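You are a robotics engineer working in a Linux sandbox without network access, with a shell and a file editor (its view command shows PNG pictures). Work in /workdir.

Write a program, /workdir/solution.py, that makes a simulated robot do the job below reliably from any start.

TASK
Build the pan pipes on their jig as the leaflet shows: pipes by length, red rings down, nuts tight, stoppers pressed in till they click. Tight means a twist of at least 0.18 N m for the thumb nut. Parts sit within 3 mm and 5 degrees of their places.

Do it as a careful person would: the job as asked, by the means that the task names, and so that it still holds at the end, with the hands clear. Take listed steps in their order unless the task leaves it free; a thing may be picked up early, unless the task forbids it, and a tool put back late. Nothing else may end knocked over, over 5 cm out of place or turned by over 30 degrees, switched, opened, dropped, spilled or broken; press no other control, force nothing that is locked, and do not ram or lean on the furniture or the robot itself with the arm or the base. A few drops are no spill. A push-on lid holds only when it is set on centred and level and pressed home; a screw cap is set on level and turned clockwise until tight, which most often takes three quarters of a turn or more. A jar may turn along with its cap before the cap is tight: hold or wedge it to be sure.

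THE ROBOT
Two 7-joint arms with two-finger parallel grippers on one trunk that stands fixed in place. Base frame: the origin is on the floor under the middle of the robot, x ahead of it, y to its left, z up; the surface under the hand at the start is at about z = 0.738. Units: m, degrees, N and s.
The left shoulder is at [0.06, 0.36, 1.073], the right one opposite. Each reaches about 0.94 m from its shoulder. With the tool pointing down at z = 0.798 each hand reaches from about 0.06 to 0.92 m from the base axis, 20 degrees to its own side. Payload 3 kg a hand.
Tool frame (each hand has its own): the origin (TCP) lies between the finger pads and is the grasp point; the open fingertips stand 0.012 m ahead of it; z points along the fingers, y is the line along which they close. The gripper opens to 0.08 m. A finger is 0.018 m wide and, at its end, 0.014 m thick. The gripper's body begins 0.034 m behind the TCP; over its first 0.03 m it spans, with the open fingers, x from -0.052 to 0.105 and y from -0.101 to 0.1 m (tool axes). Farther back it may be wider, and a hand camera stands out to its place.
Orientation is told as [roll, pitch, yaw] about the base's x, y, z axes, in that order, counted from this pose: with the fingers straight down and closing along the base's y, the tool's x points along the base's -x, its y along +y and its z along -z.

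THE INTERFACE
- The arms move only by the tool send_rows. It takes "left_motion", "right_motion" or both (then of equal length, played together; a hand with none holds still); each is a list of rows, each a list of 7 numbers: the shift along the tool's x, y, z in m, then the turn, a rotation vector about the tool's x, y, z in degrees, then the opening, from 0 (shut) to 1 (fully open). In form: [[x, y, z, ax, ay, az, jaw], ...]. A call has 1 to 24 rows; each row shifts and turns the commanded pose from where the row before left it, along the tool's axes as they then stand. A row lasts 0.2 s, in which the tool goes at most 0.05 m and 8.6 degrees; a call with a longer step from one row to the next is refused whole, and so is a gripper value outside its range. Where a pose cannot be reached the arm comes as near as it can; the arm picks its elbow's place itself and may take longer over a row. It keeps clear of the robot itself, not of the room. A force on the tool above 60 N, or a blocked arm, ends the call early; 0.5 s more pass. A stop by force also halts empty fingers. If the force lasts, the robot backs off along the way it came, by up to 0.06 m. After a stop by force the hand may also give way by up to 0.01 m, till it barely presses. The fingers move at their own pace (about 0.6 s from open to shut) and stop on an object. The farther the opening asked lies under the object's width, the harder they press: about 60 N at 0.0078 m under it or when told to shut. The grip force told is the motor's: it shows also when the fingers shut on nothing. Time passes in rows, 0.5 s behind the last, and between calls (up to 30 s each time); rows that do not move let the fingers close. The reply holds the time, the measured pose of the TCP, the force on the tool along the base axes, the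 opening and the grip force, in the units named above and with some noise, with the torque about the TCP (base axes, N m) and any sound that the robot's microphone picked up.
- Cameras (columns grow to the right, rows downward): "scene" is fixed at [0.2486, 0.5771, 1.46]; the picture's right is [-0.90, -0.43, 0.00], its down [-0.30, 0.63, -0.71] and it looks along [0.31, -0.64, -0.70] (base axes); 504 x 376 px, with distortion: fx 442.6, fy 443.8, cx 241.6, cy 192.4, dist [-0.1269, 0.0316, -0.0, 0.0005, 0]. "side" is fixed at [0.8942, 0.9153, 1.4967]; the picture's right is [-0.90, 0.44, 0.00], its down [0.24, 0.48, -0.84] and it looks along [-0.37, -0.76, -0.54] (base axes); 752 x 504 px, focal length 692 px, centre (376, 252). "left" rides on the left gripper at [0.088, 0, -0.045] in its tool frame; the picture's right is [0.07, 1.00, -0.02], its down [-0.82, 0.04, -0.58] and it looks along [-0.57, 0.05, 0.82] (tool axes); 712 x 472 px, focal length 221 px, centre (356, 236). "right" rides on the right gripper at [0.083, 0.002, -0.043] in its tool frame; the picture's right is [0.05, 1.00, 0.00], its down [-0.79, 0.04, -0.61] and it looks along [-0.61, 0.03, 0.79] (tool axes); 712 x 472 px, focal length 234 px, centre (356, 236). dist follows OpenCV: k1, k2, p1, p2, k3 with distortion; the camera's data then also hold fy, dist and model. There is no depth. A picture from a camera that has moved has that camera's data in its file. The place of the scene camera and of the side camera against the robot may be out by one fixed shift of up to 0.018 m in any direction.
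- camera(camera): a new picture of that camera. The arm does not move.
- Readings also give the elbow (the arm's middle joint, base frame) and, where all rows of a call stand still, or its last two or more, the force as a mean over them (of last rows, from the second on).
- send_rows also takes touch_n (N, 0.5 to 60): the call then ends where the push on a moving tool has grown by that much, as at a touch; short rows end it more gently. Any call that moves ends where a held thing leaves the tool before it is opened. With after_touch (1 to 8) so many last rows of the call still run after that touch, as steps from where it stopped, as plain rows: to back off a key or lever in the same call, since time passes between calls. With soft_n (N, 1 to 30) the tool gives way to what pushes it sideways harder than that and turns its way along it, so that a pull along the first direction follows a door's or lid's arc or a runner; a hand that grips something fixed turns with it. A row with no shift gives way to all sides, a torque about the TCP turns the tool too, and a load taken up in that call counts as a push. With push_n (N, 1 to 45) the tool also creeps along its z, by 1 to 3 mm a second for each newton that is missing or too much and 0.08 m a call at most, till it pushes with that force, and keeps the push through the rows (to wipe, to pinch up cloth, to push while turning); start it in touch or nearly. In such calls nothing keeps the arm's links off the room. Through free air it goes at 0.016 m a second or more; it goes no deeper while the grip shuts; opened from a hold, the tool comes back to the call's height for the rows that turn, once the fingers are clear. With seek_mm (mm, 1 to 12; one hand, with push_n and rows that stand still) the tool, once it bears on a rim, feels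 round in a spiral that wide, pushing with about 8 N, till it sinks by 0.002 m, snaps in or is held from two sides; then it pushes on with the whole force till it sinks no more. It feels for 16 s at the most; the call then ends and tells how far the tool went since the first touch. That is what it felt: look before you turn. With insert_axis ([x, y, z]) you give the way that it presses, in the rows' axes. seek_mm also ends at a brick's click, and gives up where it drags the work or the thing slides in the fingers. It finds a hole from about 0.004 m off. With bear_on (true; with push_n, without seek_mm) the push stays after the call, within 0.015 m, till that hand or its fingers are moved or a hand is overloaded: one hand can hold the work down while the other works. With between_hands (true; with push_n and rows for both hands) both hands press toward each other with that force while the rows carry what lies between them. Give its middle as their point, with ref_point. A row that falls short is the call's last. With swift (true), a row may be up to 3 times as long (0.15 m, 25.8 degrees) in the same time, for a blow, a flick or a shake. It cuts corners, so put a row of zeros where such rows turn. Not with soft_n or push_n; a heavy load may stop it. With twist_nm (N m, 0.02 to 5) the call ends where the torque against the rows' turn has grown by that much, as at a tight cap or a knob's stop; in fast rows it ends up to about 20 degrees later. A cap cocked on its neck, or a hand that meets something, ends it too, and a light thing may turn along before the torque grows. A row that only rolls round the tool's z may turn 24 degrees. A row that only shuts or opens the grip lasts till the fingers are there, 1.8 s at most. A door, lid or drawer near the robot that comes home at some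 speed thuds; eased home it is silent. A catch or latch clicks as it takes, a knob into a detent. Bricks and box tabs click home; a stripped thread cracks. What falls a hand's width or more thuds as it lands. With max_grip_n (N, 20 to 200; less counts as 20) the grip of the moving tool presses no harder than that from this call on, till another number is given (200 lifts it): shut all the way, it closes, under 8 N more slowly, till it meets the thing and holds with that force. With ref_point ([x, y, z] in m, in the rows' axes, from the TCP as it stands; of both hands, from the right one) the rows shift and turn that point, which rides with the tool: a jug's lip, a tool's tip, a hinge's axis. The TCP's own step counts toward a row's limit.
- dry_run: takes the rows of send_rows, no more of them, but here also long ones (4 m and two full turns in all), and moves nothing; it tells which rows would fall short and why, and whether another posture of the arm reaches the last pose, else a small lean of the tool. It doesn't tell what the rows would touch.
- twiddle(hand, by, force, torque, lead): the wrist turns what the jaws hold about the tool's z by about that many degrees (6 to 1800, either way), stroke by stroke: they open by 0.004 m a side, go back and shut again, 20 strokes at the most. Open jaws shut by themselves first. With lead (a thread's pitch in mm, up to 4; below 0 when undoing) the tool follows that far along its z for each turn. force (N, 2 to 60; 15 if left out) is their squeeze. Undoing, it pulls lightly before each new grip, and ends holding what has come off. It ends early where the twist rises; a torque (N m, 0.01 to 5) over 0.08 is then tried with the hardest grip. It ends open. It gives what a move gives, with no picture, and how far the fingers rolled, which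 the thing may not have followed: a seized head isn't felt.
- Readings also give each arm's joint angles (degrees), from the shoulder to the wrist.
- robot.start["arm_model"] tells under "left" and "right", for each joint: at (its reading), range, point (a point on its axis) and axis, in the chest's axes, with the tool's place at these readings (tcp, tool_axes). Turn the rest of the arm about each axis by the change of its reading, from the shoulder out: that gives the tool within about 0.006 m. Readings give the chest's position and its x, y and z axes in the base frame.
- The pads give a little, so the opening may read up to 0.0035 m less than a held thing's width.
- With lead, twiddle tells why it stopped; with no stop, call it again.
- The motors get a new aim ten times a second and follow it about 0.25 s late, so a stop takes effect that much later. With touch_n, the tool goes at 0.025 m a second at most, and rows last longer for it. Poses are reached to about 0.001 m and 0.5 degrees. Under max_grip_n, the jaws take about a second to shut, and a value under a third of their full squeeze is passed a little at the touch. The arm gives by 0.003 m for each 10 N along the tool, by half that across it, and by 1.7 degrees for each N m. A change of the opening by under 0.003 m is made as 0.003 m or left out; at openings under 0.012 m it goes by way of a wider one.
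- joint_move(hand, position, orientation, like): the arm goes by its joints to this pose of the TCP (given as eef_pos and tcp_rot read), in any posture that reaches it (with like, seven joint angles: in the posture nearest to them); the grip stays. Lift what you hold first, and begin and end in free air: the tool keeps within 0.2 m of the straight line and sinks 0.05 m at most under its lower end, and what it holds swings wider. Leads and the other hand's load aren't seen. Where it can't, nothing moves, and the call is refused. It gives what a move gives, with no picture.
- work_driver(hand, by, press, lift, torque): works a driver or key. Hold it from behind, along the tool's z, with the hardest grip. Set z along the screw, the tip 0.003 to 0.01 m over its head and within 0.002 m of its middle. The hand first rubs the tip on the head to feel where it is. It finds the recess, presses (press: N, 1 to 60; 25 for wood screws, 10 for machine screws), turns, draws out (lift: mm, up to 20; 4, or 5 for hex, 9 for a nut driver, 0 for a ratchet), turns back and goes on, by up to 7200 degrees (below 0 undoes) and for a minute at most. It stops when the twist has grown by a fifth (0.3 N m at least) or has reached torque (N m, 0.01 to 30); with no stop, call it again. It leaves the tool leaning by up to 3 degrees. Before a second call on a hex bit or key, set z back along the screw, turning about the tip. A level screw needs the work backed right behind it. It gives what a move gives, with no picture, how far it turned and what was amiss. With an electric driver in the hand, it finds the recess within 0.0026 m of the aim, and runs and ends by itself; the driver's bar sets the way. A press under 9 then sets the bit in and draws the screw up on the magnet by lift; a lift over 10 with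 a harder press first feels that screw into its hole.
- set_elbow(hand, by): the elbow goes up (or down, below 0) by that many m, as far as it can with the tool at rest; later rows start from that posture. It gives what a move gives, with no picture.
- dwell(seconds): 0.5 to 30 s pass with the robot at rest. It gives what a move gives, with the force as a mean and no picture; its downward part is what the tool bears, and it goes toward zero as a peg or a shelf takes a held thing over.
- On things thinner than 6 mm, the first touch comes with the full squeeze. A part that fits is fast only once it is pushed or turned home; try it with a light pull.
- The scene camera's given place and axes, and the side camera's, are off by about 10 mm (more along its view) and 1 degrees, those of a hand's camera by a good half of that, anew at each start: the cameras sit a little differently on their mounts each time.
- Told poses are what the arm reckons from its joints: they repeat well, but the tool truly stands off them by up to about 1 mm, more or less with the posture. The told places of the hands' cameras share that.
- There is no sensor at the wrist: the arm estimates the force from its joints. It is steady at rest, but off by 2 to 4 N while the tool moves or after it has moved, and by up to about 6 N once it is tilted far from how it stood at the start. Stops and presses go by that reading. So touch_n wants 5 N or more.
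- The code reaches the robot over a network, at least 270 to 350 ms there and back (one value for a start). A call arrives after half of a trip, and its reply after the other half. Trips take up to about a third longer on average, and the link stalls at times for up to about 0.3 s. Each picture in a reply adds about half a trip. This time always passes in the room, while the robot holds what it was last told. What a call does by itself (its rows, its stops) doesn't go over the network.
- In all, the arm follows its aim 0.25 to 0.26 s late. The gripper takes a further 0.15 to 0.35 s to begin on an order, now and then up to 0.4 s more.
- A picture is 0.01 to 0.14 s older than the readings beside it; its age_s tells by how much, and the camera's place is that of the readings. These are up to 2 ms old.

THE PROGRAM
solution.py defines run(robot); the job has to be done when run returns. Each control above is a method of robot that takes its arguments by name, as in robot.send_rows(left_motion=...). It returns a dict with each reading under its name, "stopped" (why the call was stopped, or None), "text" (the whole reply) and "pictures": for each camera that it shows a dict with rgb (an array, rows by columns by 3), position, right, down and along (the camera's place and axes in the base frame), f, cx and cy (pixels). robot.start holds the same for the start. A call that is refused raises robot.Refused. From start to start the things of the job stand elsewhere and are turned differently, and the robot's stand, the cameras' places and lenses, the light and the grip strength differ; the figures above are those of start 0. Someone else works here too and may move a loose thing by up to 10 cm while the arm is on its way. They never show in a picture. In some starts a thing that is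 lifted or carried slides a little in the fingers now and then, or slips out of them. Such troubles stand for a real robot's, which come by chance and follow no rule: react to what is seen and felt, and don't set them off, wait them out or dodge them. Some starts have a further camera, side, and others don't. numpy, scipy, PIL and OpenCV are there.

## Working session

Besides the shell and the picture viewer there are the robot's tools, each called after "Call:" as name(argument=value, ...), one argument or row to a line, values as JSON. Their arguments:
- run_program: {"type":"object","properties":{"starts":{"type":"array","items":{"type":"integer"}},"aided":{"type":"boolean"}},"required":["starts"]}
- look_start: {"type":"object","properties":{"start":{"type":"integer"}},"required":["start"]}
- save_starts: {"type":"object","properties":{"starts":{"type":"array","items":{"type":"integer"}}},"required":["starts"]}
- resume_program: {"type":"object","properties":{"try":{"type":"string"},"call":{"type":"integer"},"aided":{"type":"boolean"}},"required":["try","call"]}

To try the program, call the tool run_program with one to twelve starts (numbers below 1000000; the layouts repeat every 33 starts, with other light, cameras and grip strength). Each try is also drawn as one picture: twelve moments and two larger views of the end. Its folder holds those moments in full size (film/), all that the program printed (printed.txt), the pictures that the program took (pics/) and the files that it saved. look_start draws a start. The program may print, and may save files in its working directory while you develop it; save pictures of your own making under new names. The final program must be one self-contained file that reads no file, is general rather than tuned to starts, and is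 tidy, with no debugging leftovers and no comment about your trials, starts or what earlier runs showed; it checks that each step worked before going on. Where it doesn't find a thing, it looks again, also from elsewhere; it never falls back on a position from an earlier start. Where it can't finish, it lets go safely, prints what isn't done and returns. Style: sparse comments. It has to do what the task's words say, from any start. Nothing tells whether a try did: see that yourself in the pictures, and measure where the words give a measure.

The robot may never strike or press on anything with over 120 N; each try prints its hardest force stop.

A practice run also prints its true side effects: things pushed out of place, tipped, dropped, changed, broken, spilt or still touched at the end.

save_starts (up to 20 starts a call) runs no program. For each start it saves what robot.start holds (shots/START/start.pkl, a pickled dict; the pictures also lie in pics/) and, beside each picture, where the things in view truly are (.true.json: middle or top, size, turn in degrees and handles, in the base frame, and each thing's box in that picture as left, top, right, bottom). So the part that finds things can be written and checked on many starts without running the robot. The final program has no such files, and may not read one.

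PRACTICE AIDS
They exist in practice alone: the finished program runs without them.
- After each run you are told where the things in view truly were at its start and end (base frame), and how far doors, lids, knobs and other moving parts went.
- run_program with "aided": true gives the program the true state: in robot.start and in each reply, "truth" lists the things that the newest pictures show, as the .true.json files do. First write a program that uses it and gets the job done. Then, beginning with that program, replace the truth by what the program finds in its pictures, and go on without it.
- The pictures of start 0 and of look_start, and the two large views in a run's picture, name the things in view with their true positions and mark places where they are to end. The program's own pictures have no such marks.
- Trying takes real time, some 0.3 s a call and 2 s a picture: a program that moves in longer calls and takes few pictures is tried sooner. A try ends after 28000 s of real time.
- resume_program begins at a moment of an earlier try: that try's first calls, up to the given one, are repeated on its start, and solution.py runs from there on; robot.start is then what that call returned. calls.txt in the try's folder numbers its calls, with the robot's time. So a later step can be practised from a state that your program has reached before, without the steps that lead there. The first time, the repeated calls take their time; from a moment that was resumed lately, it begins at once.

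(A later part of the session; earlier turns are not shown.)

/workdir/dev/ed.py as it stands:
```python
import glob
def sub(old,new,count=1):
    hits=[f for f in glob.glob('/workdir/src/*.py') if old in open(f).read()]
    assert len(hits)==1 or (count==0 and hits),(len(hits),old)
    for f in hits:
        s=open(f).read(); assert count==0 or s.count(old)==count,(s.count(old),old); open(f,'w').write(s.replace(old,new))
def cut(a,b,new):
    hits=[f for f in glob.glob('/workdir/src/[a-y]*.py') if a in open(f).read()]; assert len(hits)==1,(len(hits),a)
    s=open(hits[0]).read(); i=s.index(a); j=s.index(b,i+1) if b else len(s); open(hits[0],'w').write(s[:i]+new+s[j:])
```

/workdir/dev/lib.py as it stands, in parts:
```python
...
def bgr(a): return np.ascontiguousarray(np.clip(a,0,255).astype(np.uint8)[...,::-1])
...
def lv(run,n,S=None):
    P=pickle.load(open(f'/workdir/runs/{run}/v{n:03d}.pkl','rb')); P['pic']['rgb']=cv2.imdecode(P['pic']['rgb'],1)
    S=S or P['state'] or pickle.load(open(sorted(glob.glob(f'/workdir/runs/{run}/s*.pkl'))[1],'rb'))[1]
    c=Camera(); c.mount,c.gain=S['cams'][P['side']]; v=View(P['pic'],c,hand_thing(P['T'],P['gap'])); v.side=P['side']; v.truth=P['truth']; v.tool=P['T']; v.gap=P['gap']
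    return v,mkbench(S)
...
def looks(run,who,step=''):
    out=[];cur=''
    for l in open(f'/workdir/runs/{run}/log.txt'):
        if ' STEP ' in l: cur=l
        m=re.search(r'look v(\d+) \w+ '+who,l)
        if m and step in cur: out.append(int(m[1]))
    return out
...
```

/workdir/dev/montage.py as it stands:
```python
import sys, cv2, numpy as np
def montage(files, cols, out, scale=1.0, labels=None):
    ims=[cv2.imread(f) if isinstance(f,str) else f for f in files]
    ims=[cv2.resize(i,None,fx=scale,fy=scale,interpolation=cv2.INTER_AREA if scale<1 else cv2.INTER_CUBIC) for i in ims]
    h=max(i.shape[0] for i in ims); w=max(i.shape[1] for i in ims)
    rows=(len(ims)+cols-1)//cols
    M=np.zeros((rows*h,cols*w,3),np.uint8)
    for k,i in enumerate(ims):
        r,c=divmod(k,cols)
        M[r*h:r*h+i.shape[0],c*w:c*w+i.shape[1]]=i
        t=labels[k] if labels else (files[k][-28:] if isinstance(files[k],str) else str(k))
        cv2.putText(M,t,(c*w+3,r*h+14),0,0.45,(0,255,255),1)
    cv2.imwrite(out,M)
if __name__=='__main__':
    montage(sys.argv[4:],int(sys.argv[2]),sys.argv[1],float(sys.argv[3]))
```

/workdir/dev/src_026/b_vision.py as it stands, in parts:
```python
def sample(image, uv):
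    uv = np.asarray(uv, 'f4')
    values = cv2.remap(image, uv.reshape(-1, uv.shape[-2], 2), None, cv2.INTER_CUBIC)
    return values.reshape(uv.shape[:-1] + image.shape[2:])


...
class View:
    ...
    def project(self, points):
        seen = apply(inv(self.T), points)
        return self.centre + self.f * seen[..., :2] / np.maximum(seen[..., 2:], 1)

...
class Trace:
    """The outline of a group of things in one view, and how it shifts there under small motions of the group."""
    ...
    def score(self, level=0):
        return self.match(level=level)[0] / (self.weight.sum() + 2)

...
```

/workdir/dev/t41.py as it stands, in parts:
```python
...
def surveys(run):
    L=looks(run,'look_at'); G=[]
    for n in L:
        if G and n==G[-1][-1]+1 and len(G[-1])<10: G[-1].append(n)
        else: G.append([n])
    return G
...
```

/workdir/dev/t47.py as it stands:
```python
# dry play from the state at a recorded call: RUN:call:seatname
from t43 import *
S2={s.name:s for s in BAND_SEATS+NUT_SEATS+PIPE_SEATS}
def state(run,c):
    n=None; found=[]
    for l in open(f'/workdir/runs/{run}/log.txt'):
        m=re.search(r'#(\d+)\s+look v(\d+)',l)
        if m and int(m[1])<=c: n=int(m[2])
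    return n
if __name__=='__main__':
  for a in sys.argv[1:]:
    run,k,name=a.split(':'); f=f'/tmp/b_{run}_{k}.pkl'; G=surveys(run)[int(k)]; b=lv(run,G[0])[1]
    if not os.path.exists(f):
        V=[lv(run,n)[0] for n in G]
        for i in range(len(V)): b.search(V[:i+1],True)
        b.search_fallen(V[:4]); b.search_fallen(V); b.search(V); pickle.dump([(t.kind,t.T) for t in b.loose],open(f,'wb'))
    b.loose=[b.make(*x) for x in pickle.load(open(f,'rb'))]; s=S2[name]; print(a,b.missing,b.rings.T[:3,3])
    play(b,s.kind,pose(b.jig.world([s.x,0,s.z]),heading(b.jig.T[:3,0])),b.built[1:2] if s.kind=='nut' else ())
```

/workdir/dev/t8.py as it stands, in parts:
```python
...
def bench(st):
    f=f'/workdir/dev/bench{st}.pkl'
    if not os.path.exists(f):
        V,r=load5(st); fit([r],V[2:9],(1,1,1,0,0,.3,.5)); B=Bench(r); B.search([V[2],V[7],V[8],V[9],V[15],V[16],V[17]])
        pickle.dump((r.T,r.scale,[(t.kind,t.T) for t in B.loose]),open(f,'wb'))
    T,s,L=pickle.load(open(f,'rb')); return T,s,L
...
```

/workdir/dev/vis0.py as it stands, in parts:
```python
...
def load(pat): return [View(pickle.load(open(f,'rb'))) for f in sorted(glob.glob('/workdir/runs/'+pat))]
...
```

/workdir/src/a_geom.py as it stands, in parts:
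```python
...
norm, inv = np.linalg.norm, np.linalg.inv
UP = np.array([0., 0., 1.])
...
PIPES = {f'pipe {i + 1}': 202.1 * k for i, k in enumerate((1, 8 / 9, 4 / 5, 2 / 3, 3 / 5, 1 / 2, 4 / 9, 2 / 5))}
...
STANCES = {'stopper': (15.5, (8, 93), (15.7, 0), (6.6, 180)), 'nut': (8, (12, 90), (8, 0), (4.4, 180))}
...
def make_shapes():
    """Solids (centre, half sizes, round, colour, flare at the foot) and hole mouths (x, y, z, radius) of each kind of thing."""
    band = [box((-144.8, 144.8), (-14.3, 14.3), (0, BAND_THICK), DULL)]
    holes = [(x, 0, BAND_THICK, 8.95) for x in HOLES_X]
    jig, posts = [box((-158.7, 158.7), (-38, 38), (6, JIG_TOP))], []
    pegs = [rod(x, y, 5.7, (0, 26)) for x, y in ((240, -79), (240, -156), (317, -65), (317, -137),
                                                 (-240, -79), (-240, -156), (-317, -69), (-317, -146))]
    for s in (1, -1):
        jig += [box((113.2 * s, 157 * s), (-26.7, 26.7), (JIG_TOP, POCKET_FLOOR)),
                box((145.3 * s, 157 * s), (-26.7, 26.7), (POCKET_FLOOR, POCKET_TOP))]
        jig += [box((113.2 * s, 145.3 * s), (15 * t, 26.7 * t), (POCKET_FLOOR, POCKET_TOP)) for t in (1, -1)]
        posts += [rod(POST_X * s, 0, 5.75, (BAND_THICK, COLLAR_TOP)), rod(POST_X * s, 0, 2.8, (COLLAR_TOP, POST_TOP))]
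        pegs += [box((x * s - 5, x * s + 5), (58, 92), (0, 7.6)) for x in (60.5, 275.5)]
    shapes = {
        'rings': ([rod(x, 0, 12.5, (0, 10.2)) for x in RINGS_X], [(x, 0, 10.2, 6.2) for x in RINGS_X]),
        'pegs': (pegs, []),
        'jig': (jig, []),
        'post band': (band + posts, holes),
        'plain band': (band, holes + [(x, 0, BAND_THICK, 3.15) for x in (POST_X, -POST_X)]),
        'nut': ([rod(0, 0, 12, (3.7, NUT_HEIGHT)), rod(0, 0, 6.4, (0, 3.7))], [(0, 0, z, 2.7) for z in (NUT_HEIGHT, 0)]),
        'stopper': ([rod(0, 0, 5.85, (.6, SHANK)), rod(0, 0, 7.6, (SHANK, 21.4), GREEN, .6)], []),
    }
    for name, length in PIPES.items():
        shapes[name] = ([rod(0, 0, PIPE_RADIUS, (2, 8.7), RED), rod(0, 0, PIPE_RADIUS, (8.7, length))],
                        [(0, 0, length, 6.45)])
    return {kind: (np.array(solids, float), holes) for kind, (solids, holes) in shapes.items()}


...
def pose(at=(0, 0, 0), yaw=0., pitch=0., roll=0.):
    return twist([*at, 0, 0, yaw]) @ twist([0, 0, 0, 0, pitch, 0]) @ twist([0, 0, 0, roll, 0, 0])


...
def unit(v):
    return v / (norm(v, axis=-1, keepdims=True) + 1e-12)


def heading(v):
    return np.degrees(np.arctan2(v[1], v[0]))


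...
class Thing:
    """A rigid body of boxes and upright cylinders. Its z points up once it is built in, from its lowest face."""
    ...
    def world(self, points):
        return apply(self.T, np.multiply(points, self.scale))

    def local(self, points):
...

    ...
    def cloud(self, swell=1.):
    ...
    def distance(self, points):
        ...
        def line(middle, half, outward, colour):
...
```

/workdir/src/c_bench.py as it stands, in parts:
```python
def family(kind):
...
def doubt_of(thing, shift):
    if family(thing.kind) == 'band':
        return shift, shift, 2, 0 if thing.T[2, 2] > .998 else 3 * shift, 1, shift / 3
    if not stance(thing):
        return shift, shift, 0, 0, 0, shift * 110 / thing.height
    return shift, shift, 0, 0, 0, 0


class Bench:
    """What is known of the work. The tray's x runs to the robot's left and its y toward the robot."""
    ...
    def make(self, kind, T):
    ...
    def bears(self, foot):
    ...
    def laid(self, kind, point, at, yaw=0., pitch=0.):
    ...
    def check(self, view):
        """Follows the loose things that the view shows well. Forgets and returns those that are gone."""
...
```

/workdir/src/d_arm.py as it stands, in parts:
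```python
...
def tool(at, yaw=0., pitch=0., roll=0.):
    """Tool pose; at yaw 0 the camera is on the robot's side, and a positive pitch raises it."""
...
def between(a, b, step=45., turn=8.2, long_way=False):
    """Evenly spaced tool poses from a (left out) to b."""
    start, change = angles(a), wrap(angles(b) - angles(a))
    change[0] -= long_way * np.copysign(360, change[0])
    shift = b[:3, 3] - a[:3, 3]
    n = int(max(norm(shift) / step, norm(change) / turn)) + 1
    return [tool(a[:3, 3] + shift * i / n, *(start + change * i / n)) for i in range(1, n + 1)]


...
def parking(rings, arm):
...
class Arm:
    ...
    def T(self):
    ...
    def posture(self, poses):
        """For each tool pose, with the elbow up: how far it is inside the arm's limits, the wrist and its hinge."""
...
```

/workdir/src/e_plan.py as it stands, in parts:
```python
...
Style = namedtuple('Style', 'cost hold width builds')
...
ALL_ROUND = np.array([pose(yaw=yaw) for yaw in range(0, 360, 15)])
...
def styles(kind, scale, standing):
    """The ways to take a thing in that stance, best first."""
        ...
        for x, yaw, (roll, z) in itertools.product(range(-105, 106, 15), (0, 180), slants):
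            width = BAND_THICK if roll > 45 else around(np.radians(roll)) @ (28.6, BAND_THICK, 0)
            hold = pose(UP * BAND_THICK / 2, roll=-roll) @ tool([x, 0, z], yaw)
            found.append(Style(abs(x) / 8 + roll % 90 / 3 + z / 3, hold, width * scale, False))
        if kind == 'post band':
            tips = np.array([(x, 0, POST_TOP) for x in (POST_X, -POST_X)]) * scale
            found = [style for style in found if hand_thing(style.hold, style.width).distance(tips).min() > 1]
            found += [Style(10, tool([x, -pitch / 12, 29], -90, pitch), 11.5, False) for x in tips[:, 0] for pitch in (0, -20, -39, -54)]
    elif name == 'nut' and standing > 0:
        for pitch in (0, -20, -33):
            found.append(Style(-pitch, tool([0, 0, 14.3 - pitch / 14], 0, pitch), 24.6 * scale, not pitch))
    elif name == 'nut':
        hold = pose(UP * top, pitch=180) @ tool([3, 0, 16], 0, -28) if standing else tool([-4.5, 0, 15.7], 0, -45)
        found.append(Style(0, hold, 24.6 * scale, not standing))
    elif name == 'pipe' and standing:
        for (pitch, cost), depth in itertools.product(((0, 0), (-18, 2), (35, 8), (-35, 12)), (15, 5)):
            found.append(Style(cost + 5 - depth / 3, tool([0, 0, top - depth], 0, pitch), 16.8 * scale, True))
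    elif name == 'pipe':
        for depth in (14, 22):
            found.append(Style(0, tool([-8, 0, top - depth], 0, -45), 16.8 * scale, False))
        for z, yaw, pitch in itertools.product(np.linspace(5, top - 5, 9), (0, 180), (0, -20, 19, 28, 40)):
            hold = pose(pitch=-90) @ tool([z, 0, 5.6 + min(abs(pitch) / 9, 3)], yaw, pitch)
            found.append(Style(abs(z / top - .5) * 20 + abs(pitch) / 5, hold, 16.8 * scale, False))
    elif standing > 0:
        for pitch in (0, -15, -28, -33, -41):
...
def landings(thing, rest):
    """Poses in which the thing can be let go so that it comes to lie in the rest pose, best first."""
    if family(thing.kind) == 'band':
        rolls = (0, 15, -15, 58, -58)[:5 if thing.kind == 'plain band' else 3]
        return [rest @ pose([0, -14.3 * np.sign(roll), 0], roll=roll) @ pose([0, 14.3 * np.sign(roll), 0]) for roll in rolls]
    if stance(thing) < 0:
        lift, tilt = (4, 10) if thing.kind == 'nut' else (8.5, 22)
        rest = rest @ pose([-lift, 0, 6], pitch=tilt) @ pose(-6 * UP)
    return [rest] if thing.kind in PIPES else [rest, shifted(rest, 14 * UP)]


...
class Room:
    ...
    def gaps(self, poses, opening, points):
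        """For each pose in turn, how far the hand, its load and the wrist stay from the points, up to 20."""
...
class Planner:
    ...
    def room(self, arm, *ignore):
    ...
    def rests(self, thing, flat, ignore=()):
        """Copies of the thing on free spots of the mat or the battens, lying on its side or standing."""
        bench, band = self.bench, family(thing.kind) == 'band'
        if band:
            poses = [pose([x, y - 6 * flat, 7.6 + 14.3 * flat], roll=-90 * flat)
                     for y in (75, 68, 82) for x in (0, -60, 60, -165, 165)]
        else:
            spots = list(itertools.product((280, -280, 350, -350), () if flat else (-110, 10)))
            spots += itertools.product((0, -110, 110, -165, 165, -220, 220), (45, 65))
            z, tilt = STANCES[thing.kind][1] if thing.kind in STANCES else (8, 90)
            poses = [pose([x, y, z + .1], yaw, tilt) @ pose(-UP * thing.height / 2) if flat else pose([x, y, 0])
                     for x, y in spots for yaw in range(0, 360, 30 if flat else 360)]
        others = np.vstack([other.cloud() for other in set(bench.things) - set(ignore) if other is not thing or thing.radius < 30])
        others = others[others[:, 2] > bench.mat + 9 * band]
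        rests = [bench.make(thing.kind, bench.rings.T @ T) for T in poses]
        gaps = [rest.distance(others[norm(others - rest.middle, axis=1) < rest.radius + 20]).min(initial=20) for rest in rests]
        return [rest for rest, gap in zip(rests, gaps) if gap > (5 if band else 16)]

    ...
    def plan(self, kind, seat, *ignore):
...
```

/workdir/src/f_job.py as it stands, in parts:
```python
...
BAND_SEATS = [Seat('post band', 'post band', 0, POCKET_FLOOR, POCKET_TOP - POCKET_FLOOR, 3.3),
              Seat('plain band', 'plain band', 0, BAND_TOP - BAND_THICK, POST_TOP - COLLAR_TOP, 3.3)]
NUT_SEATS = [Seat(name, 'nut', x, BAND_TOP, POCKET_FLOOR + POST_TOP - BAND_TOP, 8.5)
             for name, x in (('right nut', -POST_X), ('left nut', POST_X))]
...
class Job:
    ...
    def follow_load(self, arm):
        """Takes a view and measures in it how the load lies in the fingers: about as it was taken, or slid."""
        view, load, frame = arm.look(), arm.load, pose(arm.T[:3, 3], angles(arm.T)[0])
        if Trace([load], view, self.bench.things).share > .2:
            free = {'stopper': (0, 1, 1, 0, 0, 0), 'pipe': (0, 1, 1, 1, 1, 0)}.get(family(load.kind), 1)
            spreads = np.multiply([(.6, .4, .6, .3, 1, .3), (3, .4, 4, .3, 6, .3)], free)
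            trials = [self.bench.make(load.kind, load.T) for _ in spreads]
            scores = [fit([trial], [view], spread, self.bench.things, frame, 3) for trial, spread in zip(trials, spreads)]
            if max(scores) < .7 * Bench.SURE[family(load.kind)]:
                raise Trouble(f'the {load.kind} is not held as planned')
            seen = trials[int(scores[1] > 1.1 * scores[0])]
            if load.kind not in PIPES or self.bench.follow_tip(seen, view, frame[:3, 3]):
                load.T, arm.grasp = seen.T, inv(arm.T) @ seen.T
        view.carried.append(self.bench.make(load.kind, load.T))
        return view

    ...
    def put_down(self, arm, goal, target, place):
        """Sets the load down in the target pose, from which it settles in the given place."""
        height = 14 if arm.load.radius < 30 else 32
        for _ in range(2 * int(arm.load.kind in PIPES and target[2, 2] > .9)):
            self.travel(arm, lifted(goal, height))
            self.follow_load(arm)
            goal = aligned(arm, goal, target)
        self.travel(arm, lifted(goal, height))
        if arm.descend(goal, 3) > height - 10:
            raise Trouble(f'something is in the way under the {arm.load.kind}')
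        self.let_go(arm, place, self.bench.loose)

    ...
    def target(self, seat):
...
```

```bash
cd /workdir/dev; cat > t59.py <<'E'
# planner coverage on synthetic nut falls: stance seeds [verbose]
from t48 import *
def ncase(sn,seed):
    r=np.random.default_rng(seed); st=r.choice(STARTS); T,s,L=t8.bench(st); b=Bench(Thing('rings',T,s)); b.loose=[b.make(*x) for x in L]
    seat=lambda S:pose(b.jig.world([S.x,0,S.z]),heading(b.jig.T[:3,0]))
    for S in BAND_SEATS+NUT_SEATS[:1]:
        p=next(t for t in b.loose if t.kind==S.kind); b.loose.remove(p); p.T=seat(S); b.built.append(p)
    b.loose.remove(next(t for t in b.loose if t.kind=='nut'))
    h,tilt=STANCES['nut'][1+sn%3]
    while True:
        t=b.laid('nut',b.rings.world([r.uniform(-330,330),r.uniform(-120,90),h]),8,0 if sn else r.uniform(0,360),tilt)
        if min(t.distance(o.cloud()).min() for o in b.things)>0 and b.bears(t.world(8*UP)-UP*h*s): break
    b.loose.append(t); return st,b,t,seat(NUT_SEATS[1])
def quiet(b,kind,seat,ign):
    A=[Arm(t8.R,'right'),Arm(t8.R,'left')]; P=Planner(b,A); o=[]
    for a in A: a.aim=parking(b.rings,a)
    for n in range(6):
        m=P.plan(kind,seat,*ign)
        if not m: return o+['NONE']
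        o.append('%s c%.0f'%(m.thing.kind[:3],m.cost)+('' if m.opening else ' push'))
        if m.rest is None: return o
        m.thing.T=m.rest
    return o+['LOOP']
if __name__=='__main__':
  for seed in eval(sys.argv[2]):
    st,b,t,seat=ncase(int(sys.argv[1]),seed); d=b.rings.local(t.middle).round(); t0=time.time(); o=quiet(b,'nut',seat,b.built[1:2])
    if o[-1] in('NONE','LOOP') or len(sys.argv)>3: print(seed,st,d,o,'%.0fs'%(time.time()-t0),flush=True)
E
export OMP_NUM_THREADS=1; (python3 t59.py -1 "range(12)" v > o1.txt &  python3 t47.py "026_start18:2:left nut"; python3 t59.py 1 "range(40)"; python3 t59.py 0 "range(8)" v; wait); cat o1.txt
```

```text
026_start18:2:left nut [] [582.13 123.11 752.69]
  NONE 2s
18 43 [143. -61.   6.] ['NONE'] 2s
26 43 [-175. -106.    6.] ['NONE'] 2s
34 1 [100. -18.   6.] ['NONE'] 2s
0 43 [208.  73.  12.] ['NONE'] 2s
1 14 [296. -89.  12.] ['NONE'] 2s
2 43 [-135.   50.   12.] ['nut c27', 'nut c20'] 1s
3 36 [-172.   49.   12.] ['pip c9', 'nut c28', 'nut c20'] 19s
4 33 [ 6. 84. 12.] ['nut c26'] 0s
5 33 [204. -14.  12.] ['NONE'] 2s
6 14 [-102.  -44.   12.] ['NONE'] 2s
7 67 [262.  41.  12.] ['NONE'] 2s
0 43 [-319.   51.    6.] ['nut c30', 'nut c21'] 1s
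1 14 [297. -90.   6.] ['pip c12', 'pip c18', 'nut c19', 'nut c22'] 23s
2 43 [-133.   51.    6.] ['nut c19', 'nut c23'] 1s
3 36 [-174.   48.    6.] ['nut c35', 'nut c21'] 1s
4 33 [ 7. 85.  6.] ['nut c65', 'nut c22'] 1s
5 33 [203. -12.   6.] ['sto c12', 'pip c8', 'pip c18', 'nut c14', 'nut c21'] 42s
6 14 [-103.  -42.    6.] ['nut c24', 'nut c22'] 1s
7 67 [262.  43.   6.] ['nut c19', 'nut c21'] 1s
8 33 [190.  63.   6.] ['nut c58', 'nut c22'] 1s
9 14 [ 276. -114.    6.] ['pip c12', 'pip c3', 'nut c64', 'nut c26'] 22s
10 36 [-193.   54.    6.] ['nut c19', 'nut c23'] 1s
11 3 [-311.  -89.    6.] ['pip c5', 'nut c24', 'nut c20'] 20s
```

```bash
cd /workdir/dev; cat > t60.py <<'E'
from t59 import *
def why(b,t):
    A=[Arm(t8.R,'right'),Arm(t8.R,'left')]; P=Planner(b,A); print(b.rings.local(t.middle),[(o.kind,b.rings.local(o.middle).round()) for o in b.loose if o is not t and norm((o.middle-t.middle)[:2])<50])
    for a in A[1:]:
        a.aim=parking(b.rings,a); room=P.room(a,t)
        for st in styles('nut',t.scale,1)[:1]:
            poses=t.T@ALL_ROUND@st.hold; print(np.round(list(room.gaps(poses,st.width+3.5,room.points)),1)); print(a.posture(poses)[0].round())
run='026_start18'; b=lv(run,surveys(run)[2][0])[1]; b.loose=[b.make(*x) for x in pickle.load(open(f'/tmp/b_{run}_2.pkl','rb'))]
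why(b,next(t for t in b.loose if t.kind=='nut'))
for s in (34,): st,b,t,seat=ncase(1,s); why(b,t)
E
python3 t60.py
```

```text
[145.34  -8.91   6.2 ] []
[-20.4  -1.1  -3.  -15.  -17.3 -17.7 -17.3  -6.1  -3.   -5.3 -20.4 -20.4 -20.4  -1.1  -3.   -3.   -9.7  -9.3  -3.   -3.   -3.   -5.3 -13.4 -19.6]
[  2. -13. -24.  -9.   6.  21.  36.  51.  56.  56.  56.  56.  56.  56.  56.  56.  56.  56.  56.  56.  56.  47.  32.  17.]
[ 99.7  -18.34   6.2 ] []
[-18.8 -19.8 -20.1 -18.5 -18.5 -18.5 -18.5 -20.2 -18.5 -10.8 -18.7 -20.7 -18.8 -19.8 -20.1  -3.6  -3.1  -3.1  -3.1  -3.1  -3.1 -10.8 -18.7 -20.7]
[ -9. -24. -13.   2.  17.  32.  47.  62.  77.  77.  77.  77.  77.  77.  77.  77.  77.  77.  77.  66.  51.  36.  21.   6.]
```

```bash
cd /workdir/dev; cat > e53.py <<'E'
from ed import *
cut("    elif name == 'nut' and standing > 0:","    elif name == 'pipe' and standing:","""    elif name == 'nut' and standing > 0:
        for x, pitch in itertools.product((0, 6.5, -6.5), (0, -20, -33)):
            found.append(Style(2 * abs(x) - pitch, tool([x, 0, 14.3 - pitch / 14], 0, pitch), 24.6 * scale, x == pitch == 0))
    elif name == 'nut' and standing < 0:
        found.append(Style(0, pose(UP * top, pitch=180) @ tool([3, 0, 16], 0, -28), 24.6 * scale, False))
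    elif name == 'nut':
        for z, pitch in (15.7, -45), (8, -90):
            found.append(Style(0, tool([-4.5, 0, z], 0, pitch), 24.6 * scale, pitch > -90))
""")
E
python3 e53.py; export OMP_NUM_THREADS=1; (python3 t59.py 0 "range(8)" v > o1.txt &  python3 t47.py "026_start18:2:left nut"; python3 t59.py 1 "range(60)"; wait); cat o1.txt
```

```text
026_start18:2:left nut [] [582.13 123.11 752.69]
  1s left nut c20 ([152.0, -7.0, 14.0], [-68.0, 0.0, 0.0]) w24 -> ([-282.0, 17.0, 14.0], [-8.0, 0.0, 0.0]) 
  0s left nut c13 ([-284.0, 10.0, 14.0], [-8.0, 0.0, 0.0]) w24 -> ([132.0, -104.0, 91.0], [100.0, 0.0, 0.0]) build
41 18 [177. -94.   6.] ['NONE'] 2s
0 43 [208.  73.  12.] ['nut c11', 'nut c21'] 1s
1 14 [296. -89.  12.] ['NONE'] 2s
2 43 [-135.   50.   12.] ['nut c21', 'nut c20'] 1s
3 36 [-172.   49.   12.] ['nut c15', 'nut c20'] 1s
4 33 [ 6. 84. 12.] ['nut c26'] 0s
5 33 [204. -14.  12.] ['NONE'] 2s
6 14 [-102.  -44.   12.] ['NONE'] 2s
7 67 [262.  41.  12.] ['pip c25', 'nut c13', 'nut c19'] 11s
```

```bash
cd /workdir/dev; ./dr '026_start5' '026_start16' -a; W=190 ./lg 026_start5 95 165 | grep -v -E "fold|search \[\]"
```

```text
== 026_start16 918.1 #371 END real 1233s
#81 plain band [-95,2,54]: v025*** pla@[-110,41,9]y0t103 c28r:pla c6 GONE v032*** pla@[163,49,14]y-1t90 c19r:pla c8 GONE v039*** pla@[164,46,13]y-0t78 c25r:pla c11 GONE v046*** pla@[-1,49,14]y0t89 c56r:pla !row 1 steps farther than a row can c54r:pla !fingers  ..SKIP
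== 026_start5 530.7 #242 END real 682s
#88 plain band [-71,-22,110]: v026 pla@[-68,-43,7]y0t0 c45r:pla c6 c11 !jig is not where it was') c14 !jig is not where it was') v039********* c16 !jig is not where it was') !SKIP
[(('plai', 'SKIP'), 2)]
 220.7 #98 look v026 right look_at
 220.7 #98 FOUND plain band [-68, -43, 7] yaw 0 tilt 0
 220.7 #98 search [('plain band', 1, [-68.0, -43.0, 7.0])] missing []
 220.7 #98 PLAN 10s ('left', 'plain band', 1, 'cost 45', 'at', [-68.0, -43.0, 7.0], '[591.7 -162.1 773.5 | -93.9 0.3 -0.0]', 'open 31.9', 'rest', '[485.5 -87.3 780.7 | -94.0 0.0 0.0]')
 245.8 #105 look v027 left observe
 249.3 #108 look v028 left observe
 255.6 #111 descend left -0.3 off [0.45 0.03]
 255.6 #111 reached True [-0.12 -0.38 -0.45 -0. 1.38 -0.02]
 259.1 #113 picked gap 28.3 of 28.4
 267.8 #116 descend left 0.1 off [-0.18 0.17]
 271.0 #118 PLAN 0s ('left', 'plain band', 1, 'cost 6', 'at', [-0.0, 69.0, 14.0], '[493.2 22.5 774.2 | -94.0 0.0 0.0]', 'open 40.4', 'build', '[662.5 9.5 831.2 | -94.1 0.0 0.0]')
 275.2 #121 look v029 left observe
 275.2 #121 reached False [ 0.36 -5.11 -4.6 -0. 0.21 -1.09]
 275.2 #121 PLAN 1s ('left', 'plain band', 1, 'cost 11', 'at', [0.0, 63.0, 9.0], '[498.4 22.5 772.7 | -95.1 -0.2 0.0]', 'open 40.4', 'build', '[662.5 9.5 834.3 | -94.1 0.0 0.0]')
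 278.8 #124 look v030 left observe
 282.5 #127 look v031 left observe
 288.8 #130 descend left 1.0 off [-0.2 -0.05]
 288.8 #130 reached True [-0.19 -0.28 -1.5 -0. -0.54 0.19]
 292.2 #132 picked gap 29.1 of 28.4
 296.4 #135 look v032 left follow_load
 296.4 #135 load moved [-0.69 0.74 -0.36 -0.12 -0.28 0.1 ] tip [-0.76 0.77 -0.36] score [0.27 0.27] 
 296.4 #135 work moved True [-0.72 0.06 0.1 0. 0. -0.32] 0.76 
 301.4 #138 look v033 left follow_load
 301.4 #138 load moved [ 0.47 0.02 -0.27 0.17 0.32 -0.03] tip [ 0.55 -0.02 -0.27] score [0.26 0.26] 
 301.4 #138 work moved True [-0.02 -0.01 -0. 0. 0. 0. ] 0.76 
 308.9 #142 descend left 15.7 off [0.93 0.29]
 319.9 #144 rub
 323.5 #146 descend left 15.4 off [1.03 0.09]
 323.5 #147 look v034 left follow_load
 323.5 #147 load moved [1.07 0.32 0.12 0.59 0.71 0.23] tip [1.24 0.17 0.13] score [0.28 0.28] 
 325.7 #148 inserted False [ 1.3 -0.58 30.65 0.64 -0.45 -0.21]
 329.9 #151 look v035 left follow_load
 329.9 #151 load moved [ 0.2 0.09 0.27 0.44 0.04 -0.07] tip [ 0.22 -0.02 0.28] score [0.28 0.29] 
 329.9 #151 work moved False [ 0. 0. 0. 0. 0. -0.] 0.24 
 329.9 #151 work moved False [ 0. -0. 0. 0. 0. -0.] 0.27 
 329.9 #151 TROUBLE Trouble('the jig is not where it was') 
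 348.9 #158 descend left 1.9 off [0.05 0.17]
 361.6 #164 PLAN 1s ('right', 'plain band', 1, 'cost 14', 'at', [0.0, 63.0, 7.0], '[498.6 22.2 771.2 | 85.1 -0.3 -0.0]', 'open 40.4', 'build', '[662.3 11.2 834.4 | 85.9 0.0 0.0]')
```

```bash
cd /workdir/dev; grep -n "name == 'nut'" ../src/e_plan.py; ./cv 3 026_start5:27:-68,-43,7:165:plain :28:-140,-43,7:110:plain :29:0,65,10:165:plain :30:0,65,10:165:plain :31:0,65,10:110:plain :36:0,65,10:165:plain
```

```text
23:    elif name == 'nut' and standing > 0:
26:    elif name == 'nut' and standing < 0:
28:    elif name == 'nut':
```

View /workdir/dev/m.png

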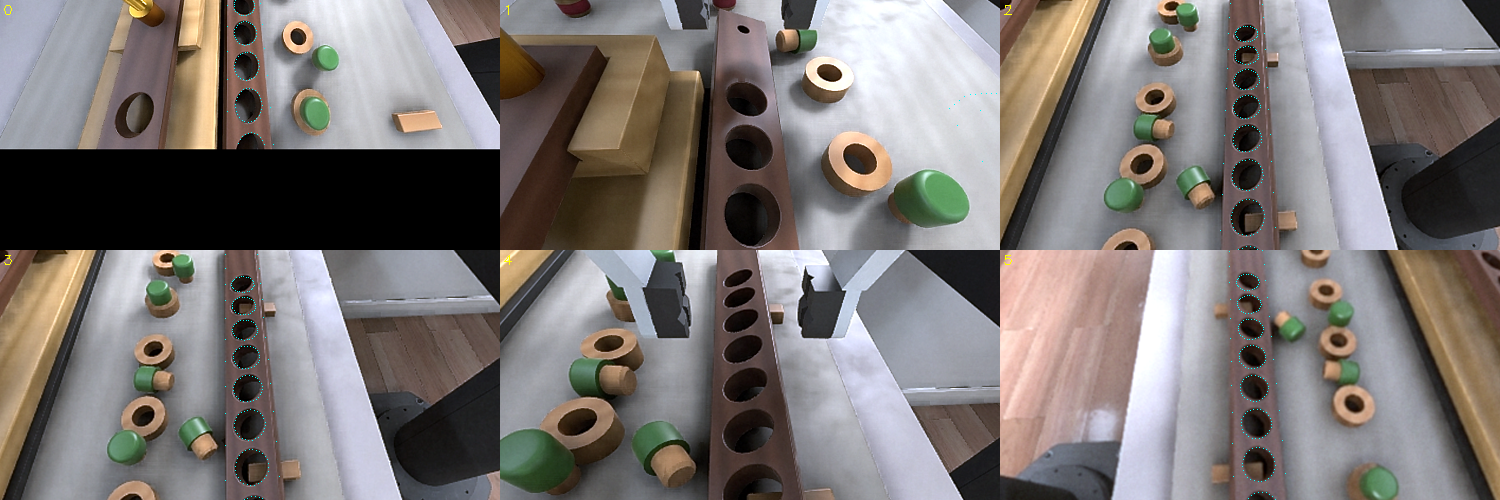

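```bash
cd /workdir/dev; cat > t61.py <<'E'
from lib import *
rows=[]
for run in ['026_start5','026_start16','026_start18','026_start13','026_start19','023_start1','023_start10','023_start14']:
    N=looks(run,'look_at'); V=[lv(run,n) for n in N[-14:]]; ims=[]
    for x in (275.5,60.5,-60.5,-275.5):
        v,b=max(V,key=lambda vb:unit(vb[0].eye-vb[1].rings.world([x,75,7]))[2])
        g=np.array([[(x-i/2.5,j/2.5+35,7.6) for i in range(-40,40)] for j in range(220)])
        im=bgr(sample(v.rgb,v.project(b.rings.world(g)))*v.camera.gain*1.2)
        for y in (58,92): cv2.line(im,(0,int((y-35)*2.5)),(15,int((y-35)*2.5)),(255,255,0),1)
        ims.append(im)
    rows.append(np.hstack(ims+[im[:,:6]*0]))
montage(rows,4,'m.png')
E
OMP_NUM_THREADS=1 python3 t61.py
```

```text
(no output)
```

View /workdir/dev/m.png

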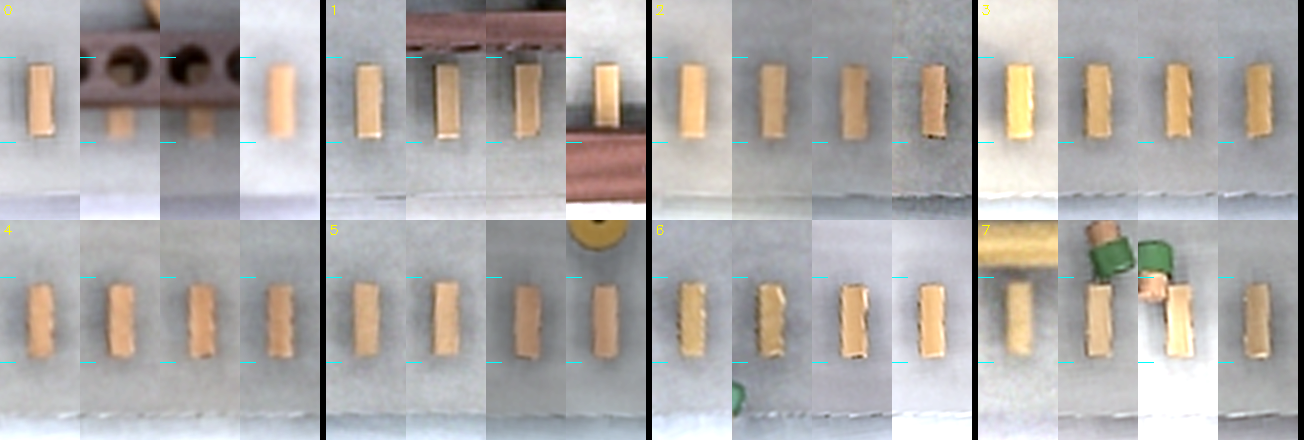

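```bash
cd /workdir/dev; cat > e54.py <<'E'
from ed import *
sub("(58, 92), (0, 7.6))","(61, 89.5), (0, 7.6))")
sub("return shift, shift, 2, 0 if thing.T[2, 2] > .998 else 3 * shift, 1, shift / 3","return shift, shift, 2, 4 * shift, 1, shift / 3")
E
python3 e54.py; cat > t62.py <<'E'
from lib import *
out=[]
for run in sorted(r.split('/')[-1] for a in sys.argv[1:] for r in glob.glob('/workdir/runs/'+a)):
    for n in looks(run,'observe','band'):
        v,b=lv(run,n); b.loose=[t for t in b.loose if 'band' in t.kind]; L=[(t,t.T) for t in b.loose]; g=b.check(v)
        for t,T in L:
            if t.T is not T:
                r=lambda T:np.degrees(np.arctan2(T[2,1],T[2,2])); out.append((run,n,t.kind,round(norm(v.eye-t.middle)),round(r(T),1),round(r(t.T),1),round(Trace([t],v,b.things).score(),2),t in g))
print('flat',np.percentile([abs(o[5]) for o in out if abs(o[4])<1],[50,90,95]),len(out))
for o in out:
    if abs(o[5]-o[4])>3: print(*o)
E
OMP_NUM_THREADS=1 python3 t62.py '019*' '025*' '026*'; grep -h "load moved" ../runs/0{18,19,25,26}*/log.txt >/dev/null; for r in ../runs/0{18,19,25,26}*/log.txt; do awk '/STEP/{s=$0} s~/band/&&/load moved/{print}' $r; done | sed 's/.*score \[//; s/\].*//' | awk '{m=$1>$2?$1:$2; h[int(m*20)/20]++} END{for(k in h) print k,h[k]}' | sort -n | tr '\n' ';'
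```

```text
flat [ 0.5  18.58 21.79] 112
025_start16 26 plain band 199 -0.0 -7.1 0.75 False
025_start4 27 plain band 191 -0.0 22.6 0.73 False
025_start4 28 plain band 190 -0.0 22.9 0.72 False
025_start4 30 plain band 190 -0.0 22.6 0.72 False
025_start4 42 plain band 192 0.0 22.8 0.72 False
025_start8 23 post band 250 -79.5 -82.7 0.58 False
025_start9 26 plain band 166 0.0 -4.7 0.24 True
026_start13 25 post band 172 0.0 7.9 0.5 False
026_start13 35 plain band 206 -0.0 25.0 0.79 False
026_start13 38 plain band 184 -0.0 21.3 0.81 False
026_start13 39 plain band 107 -0.0 21.7 0.72 False
026_start13 41 plain band 204 -0.0 21.8 0.81 False
026_start16 29 plain band 226 103.4 98.6 0.41 False
026_start16 31 plain band 171 0.0 4.0 0.12 True
026_start16 38 plain band 172 0.0 3.3 0.13 True
026_start16 43 plain band 186 78.1 88.8 0.65 False
026_start16 45 plain band 173 0.0 4.3 0.11 True
026_start16 66 plain band 199 -0.0 -17.7 0.78 False
026_start5 29 plain band 187 0.0 17.2 0.78 False
026_start5 30 plain band 186 -0.0 17.2 0.78 False
026_start5 36 plain band 194 -0.0 20.3 0.73 False
026_start5 49 plain band 193 0.0 19.4 0.74 False
026_start5 50 plain band 118 0.0 18.8 0.72 False
0.25 10;0.3 13;0.35 2;0.45 3;0.5 1;0.55 1;0.6 33;0.65 95;0.7 47;0.75 2;
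```

```bash
cd /workdir/dev; cat > e55.py <<'E'
from ed import *
sub("""        return [rest @ pose([0, -14.3 * np.sign(roll), 0], roll=roll) @ pose([0, 14.3 * np.sign(roll), 0]) for roll in rolls]""",
"""        return [rest @ pose([0, roll / 8 - 14.3 * np.sign(roll), 0], roll=roll) @ pose([0, 14.3 * np.sign(roll), 0])
                for roll in rolls]""")
sub("for y in (75, 68, 82)","for y in (75, 80, 70)")
sub("""            free = {'stopper': (0, 1, 1, 0, 0, 0), 'pipe': (0, 1, 1, 1, 1, 0)}.get(family(load.kind), 1)
            spreads = np.multiply([(.6, .4, .6, .3, 1, .3), (3, .4, 4, .3, 6, .3)], free)
""","""            free = {'stopper': (0, 1, 1, 0, 0, 0), 'pipe': (0, 1, 1, 1, 1, 0)}.get(family(load.kind), 1)
            roll = 9 if family(load.kind) == 'band' else .3
            spreads = np.multiply([(.6, .4, .6, .3, 1, .3), (3, .4, 4, roll, 6, .3)], free)
""")
sub("""        for _ in range(2 * int(arm.load.kind in PIPES and target[2, 2] > .9)):""",
    """        for _ in range({'pipe': 2, 'band': 1}.get(family(arm.load.kind), 0) * int(target[2, 2] > .9)):""")
E
python3 e55.py; grep -n -B3 -A22 "steps farther" ../runs/026_start16/log.txt | grep -v "\^\^" | tr -s ' ' | cut -c1-170 | head -34; export OMP_NUM_THREADS=1; python3 -c "
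from t41 import *
print([(i,g[0],len(g)) for i,g in enumerate(surveys('026_start13'))][-6:])"
```

```text
267- 521.9 #209 FOUND plain band [-1, 49, 14] yaw 0 tilt 89
268- 521.9 #209 search [] missing []
269- 521.9 #209 PLAN 13s ('right', 'plain band', 0, 'cost 56', 'at', [-1.0, 49.0, 14.0], '[554.1 -68.1 766.5 | 82.4 0.0 -29.2]', 'open 23.7', 'rest', '[500.3 -407.8 776.8
270: 521.9 #210 TROUBLE Refused('row 1 steps farther than a row can; nothing moved') Traceback (most recent call last):
271- File "solution.py", line 1862, in g
272- try: return step()
274- File "solution.py", line 1678, in fit_part
275- arm = self.mount(seat)
276- File "solution.py", line 1614, in mount
277- if not self.reach(move):
279- File "solution.py", line 1814, in g
280- r = f(s, *a, **k)
281- File "solution.py", line 1455, in reach
282- self.travel(arm, lifted(thing.T @ move.hold, lift), move.opening, ignore)
284- File "solution.py", line 1814, in g
285- r = f(s, *a, **k)
286- File "solution.py", line 1388, in travel
287- arm.follow(self.planner.room(arm, *ignore).way_to(goal, max(arm.gap, opening or 0)), opening, rest=2)
289- File "solution.py", line 1814, in g
290- r = f(s, *a, **k)
291- File "solution.py", line 906, in follow
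292- if self.send(poses, opening, rest):
--
305:Refused: row 1 steps farther than a row can; nothing moved
306-
307- 555.9 #211 . r 4 [ 674.3 -129.3 1008.1] [0.2, 30.1, 0.2] F [-1.2, 0.6, 0.9] Tz -0.02 gap 23.4 0.0 
308- 557.5 #212 . r 4 [ 674.6 -129. 1037.9] [0.2, 30.1, 0.1] F [-0.5, 0.4, 0.5] Tz -0.09 gap 23.4 0.1 
309- 559.2 #213 . l 4 [ 335. 450.2 1099.9] [0.0, -0.1, 0.0] F [0.4, -0.8, 0.8] Tz 0.09 gap 17.6 0.0 
310- 563.6 #215 . r 15 [ 470. -168.9 1099.4] [-0.2, 0.0, -0.1] F [-0.9, 0.3, 0.5] Tz -0.06 gap 23.4 0.1 
311- 565.7 #216 . r 0 {'hand': 'right', 'position': [0.335, -0.45, 1.0999869754419005], 'orientation': [0.0, 0.0, 0.0], 'like': [-18, -50, 0, 156, 0, 75, -18]} [ 335.1 -4
312- 565.7 #216 fold [ 15. -18. 9. 133. 3. 64. 23.] [-17. -50. -1. 157. -0. 73. -18.]
313- 565.7 #216 PLAN 11s ('right', 'plain band', 0, 'cost 54', 'at', [-1.0, 49.0, 14.0], '[554.1 -68.1 766.5 | 82.4 0.0 -29.2]', 'open 23.7', 'rest', '[507.2 -408.8 776.8
[(31, 138, 10), (32, 155, 2), (33, 159, 10), (34, 170, 4), (35, 218, 1), (36, 240, 10)]
```

```bash
cd /workdir/dev; python3 - <<'E'
from ed import *
sub("norm(change) / turn)) + 1","np.hypot(np.abs(change[::2]).sum(), change[1]) / turn)) + 1")
E
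export OMP_NUM_THREADS=1; python3 t47.py "026_start13:33:pipe 2"; python3 -c "
from lib import *
v,b=lv('026_start13',160); print(b.rings.local(np.array([822,25,760.])),[(t.kind,b.rings.local(t.middle).round()) for t in b.loose if 'pipe' in t.kind])"; ./cv 3 026_start13:159:250,-170,10:130 :160:250,-170,10:130 :161:250,-170,10:130
```

```text
026_start13:33:pipe 2 ['pipe 2'] [ 609.58 -193.55  746.49]
  NONE 0s
[ 236.1  -174.36   13.01] [('pipe 3', array([258., -62.,  81.])), ('pipe 8', array([-240.,  -79.,   40.])), ('pipe 7', array([-304.,  -78.,   45.])), ('pipe 4', array([-303., -151.,   67.])), ('pipe 5', array([ 256., -146.,   61.])), ('pipe 6', array([335., -66.,  51.]))]
```

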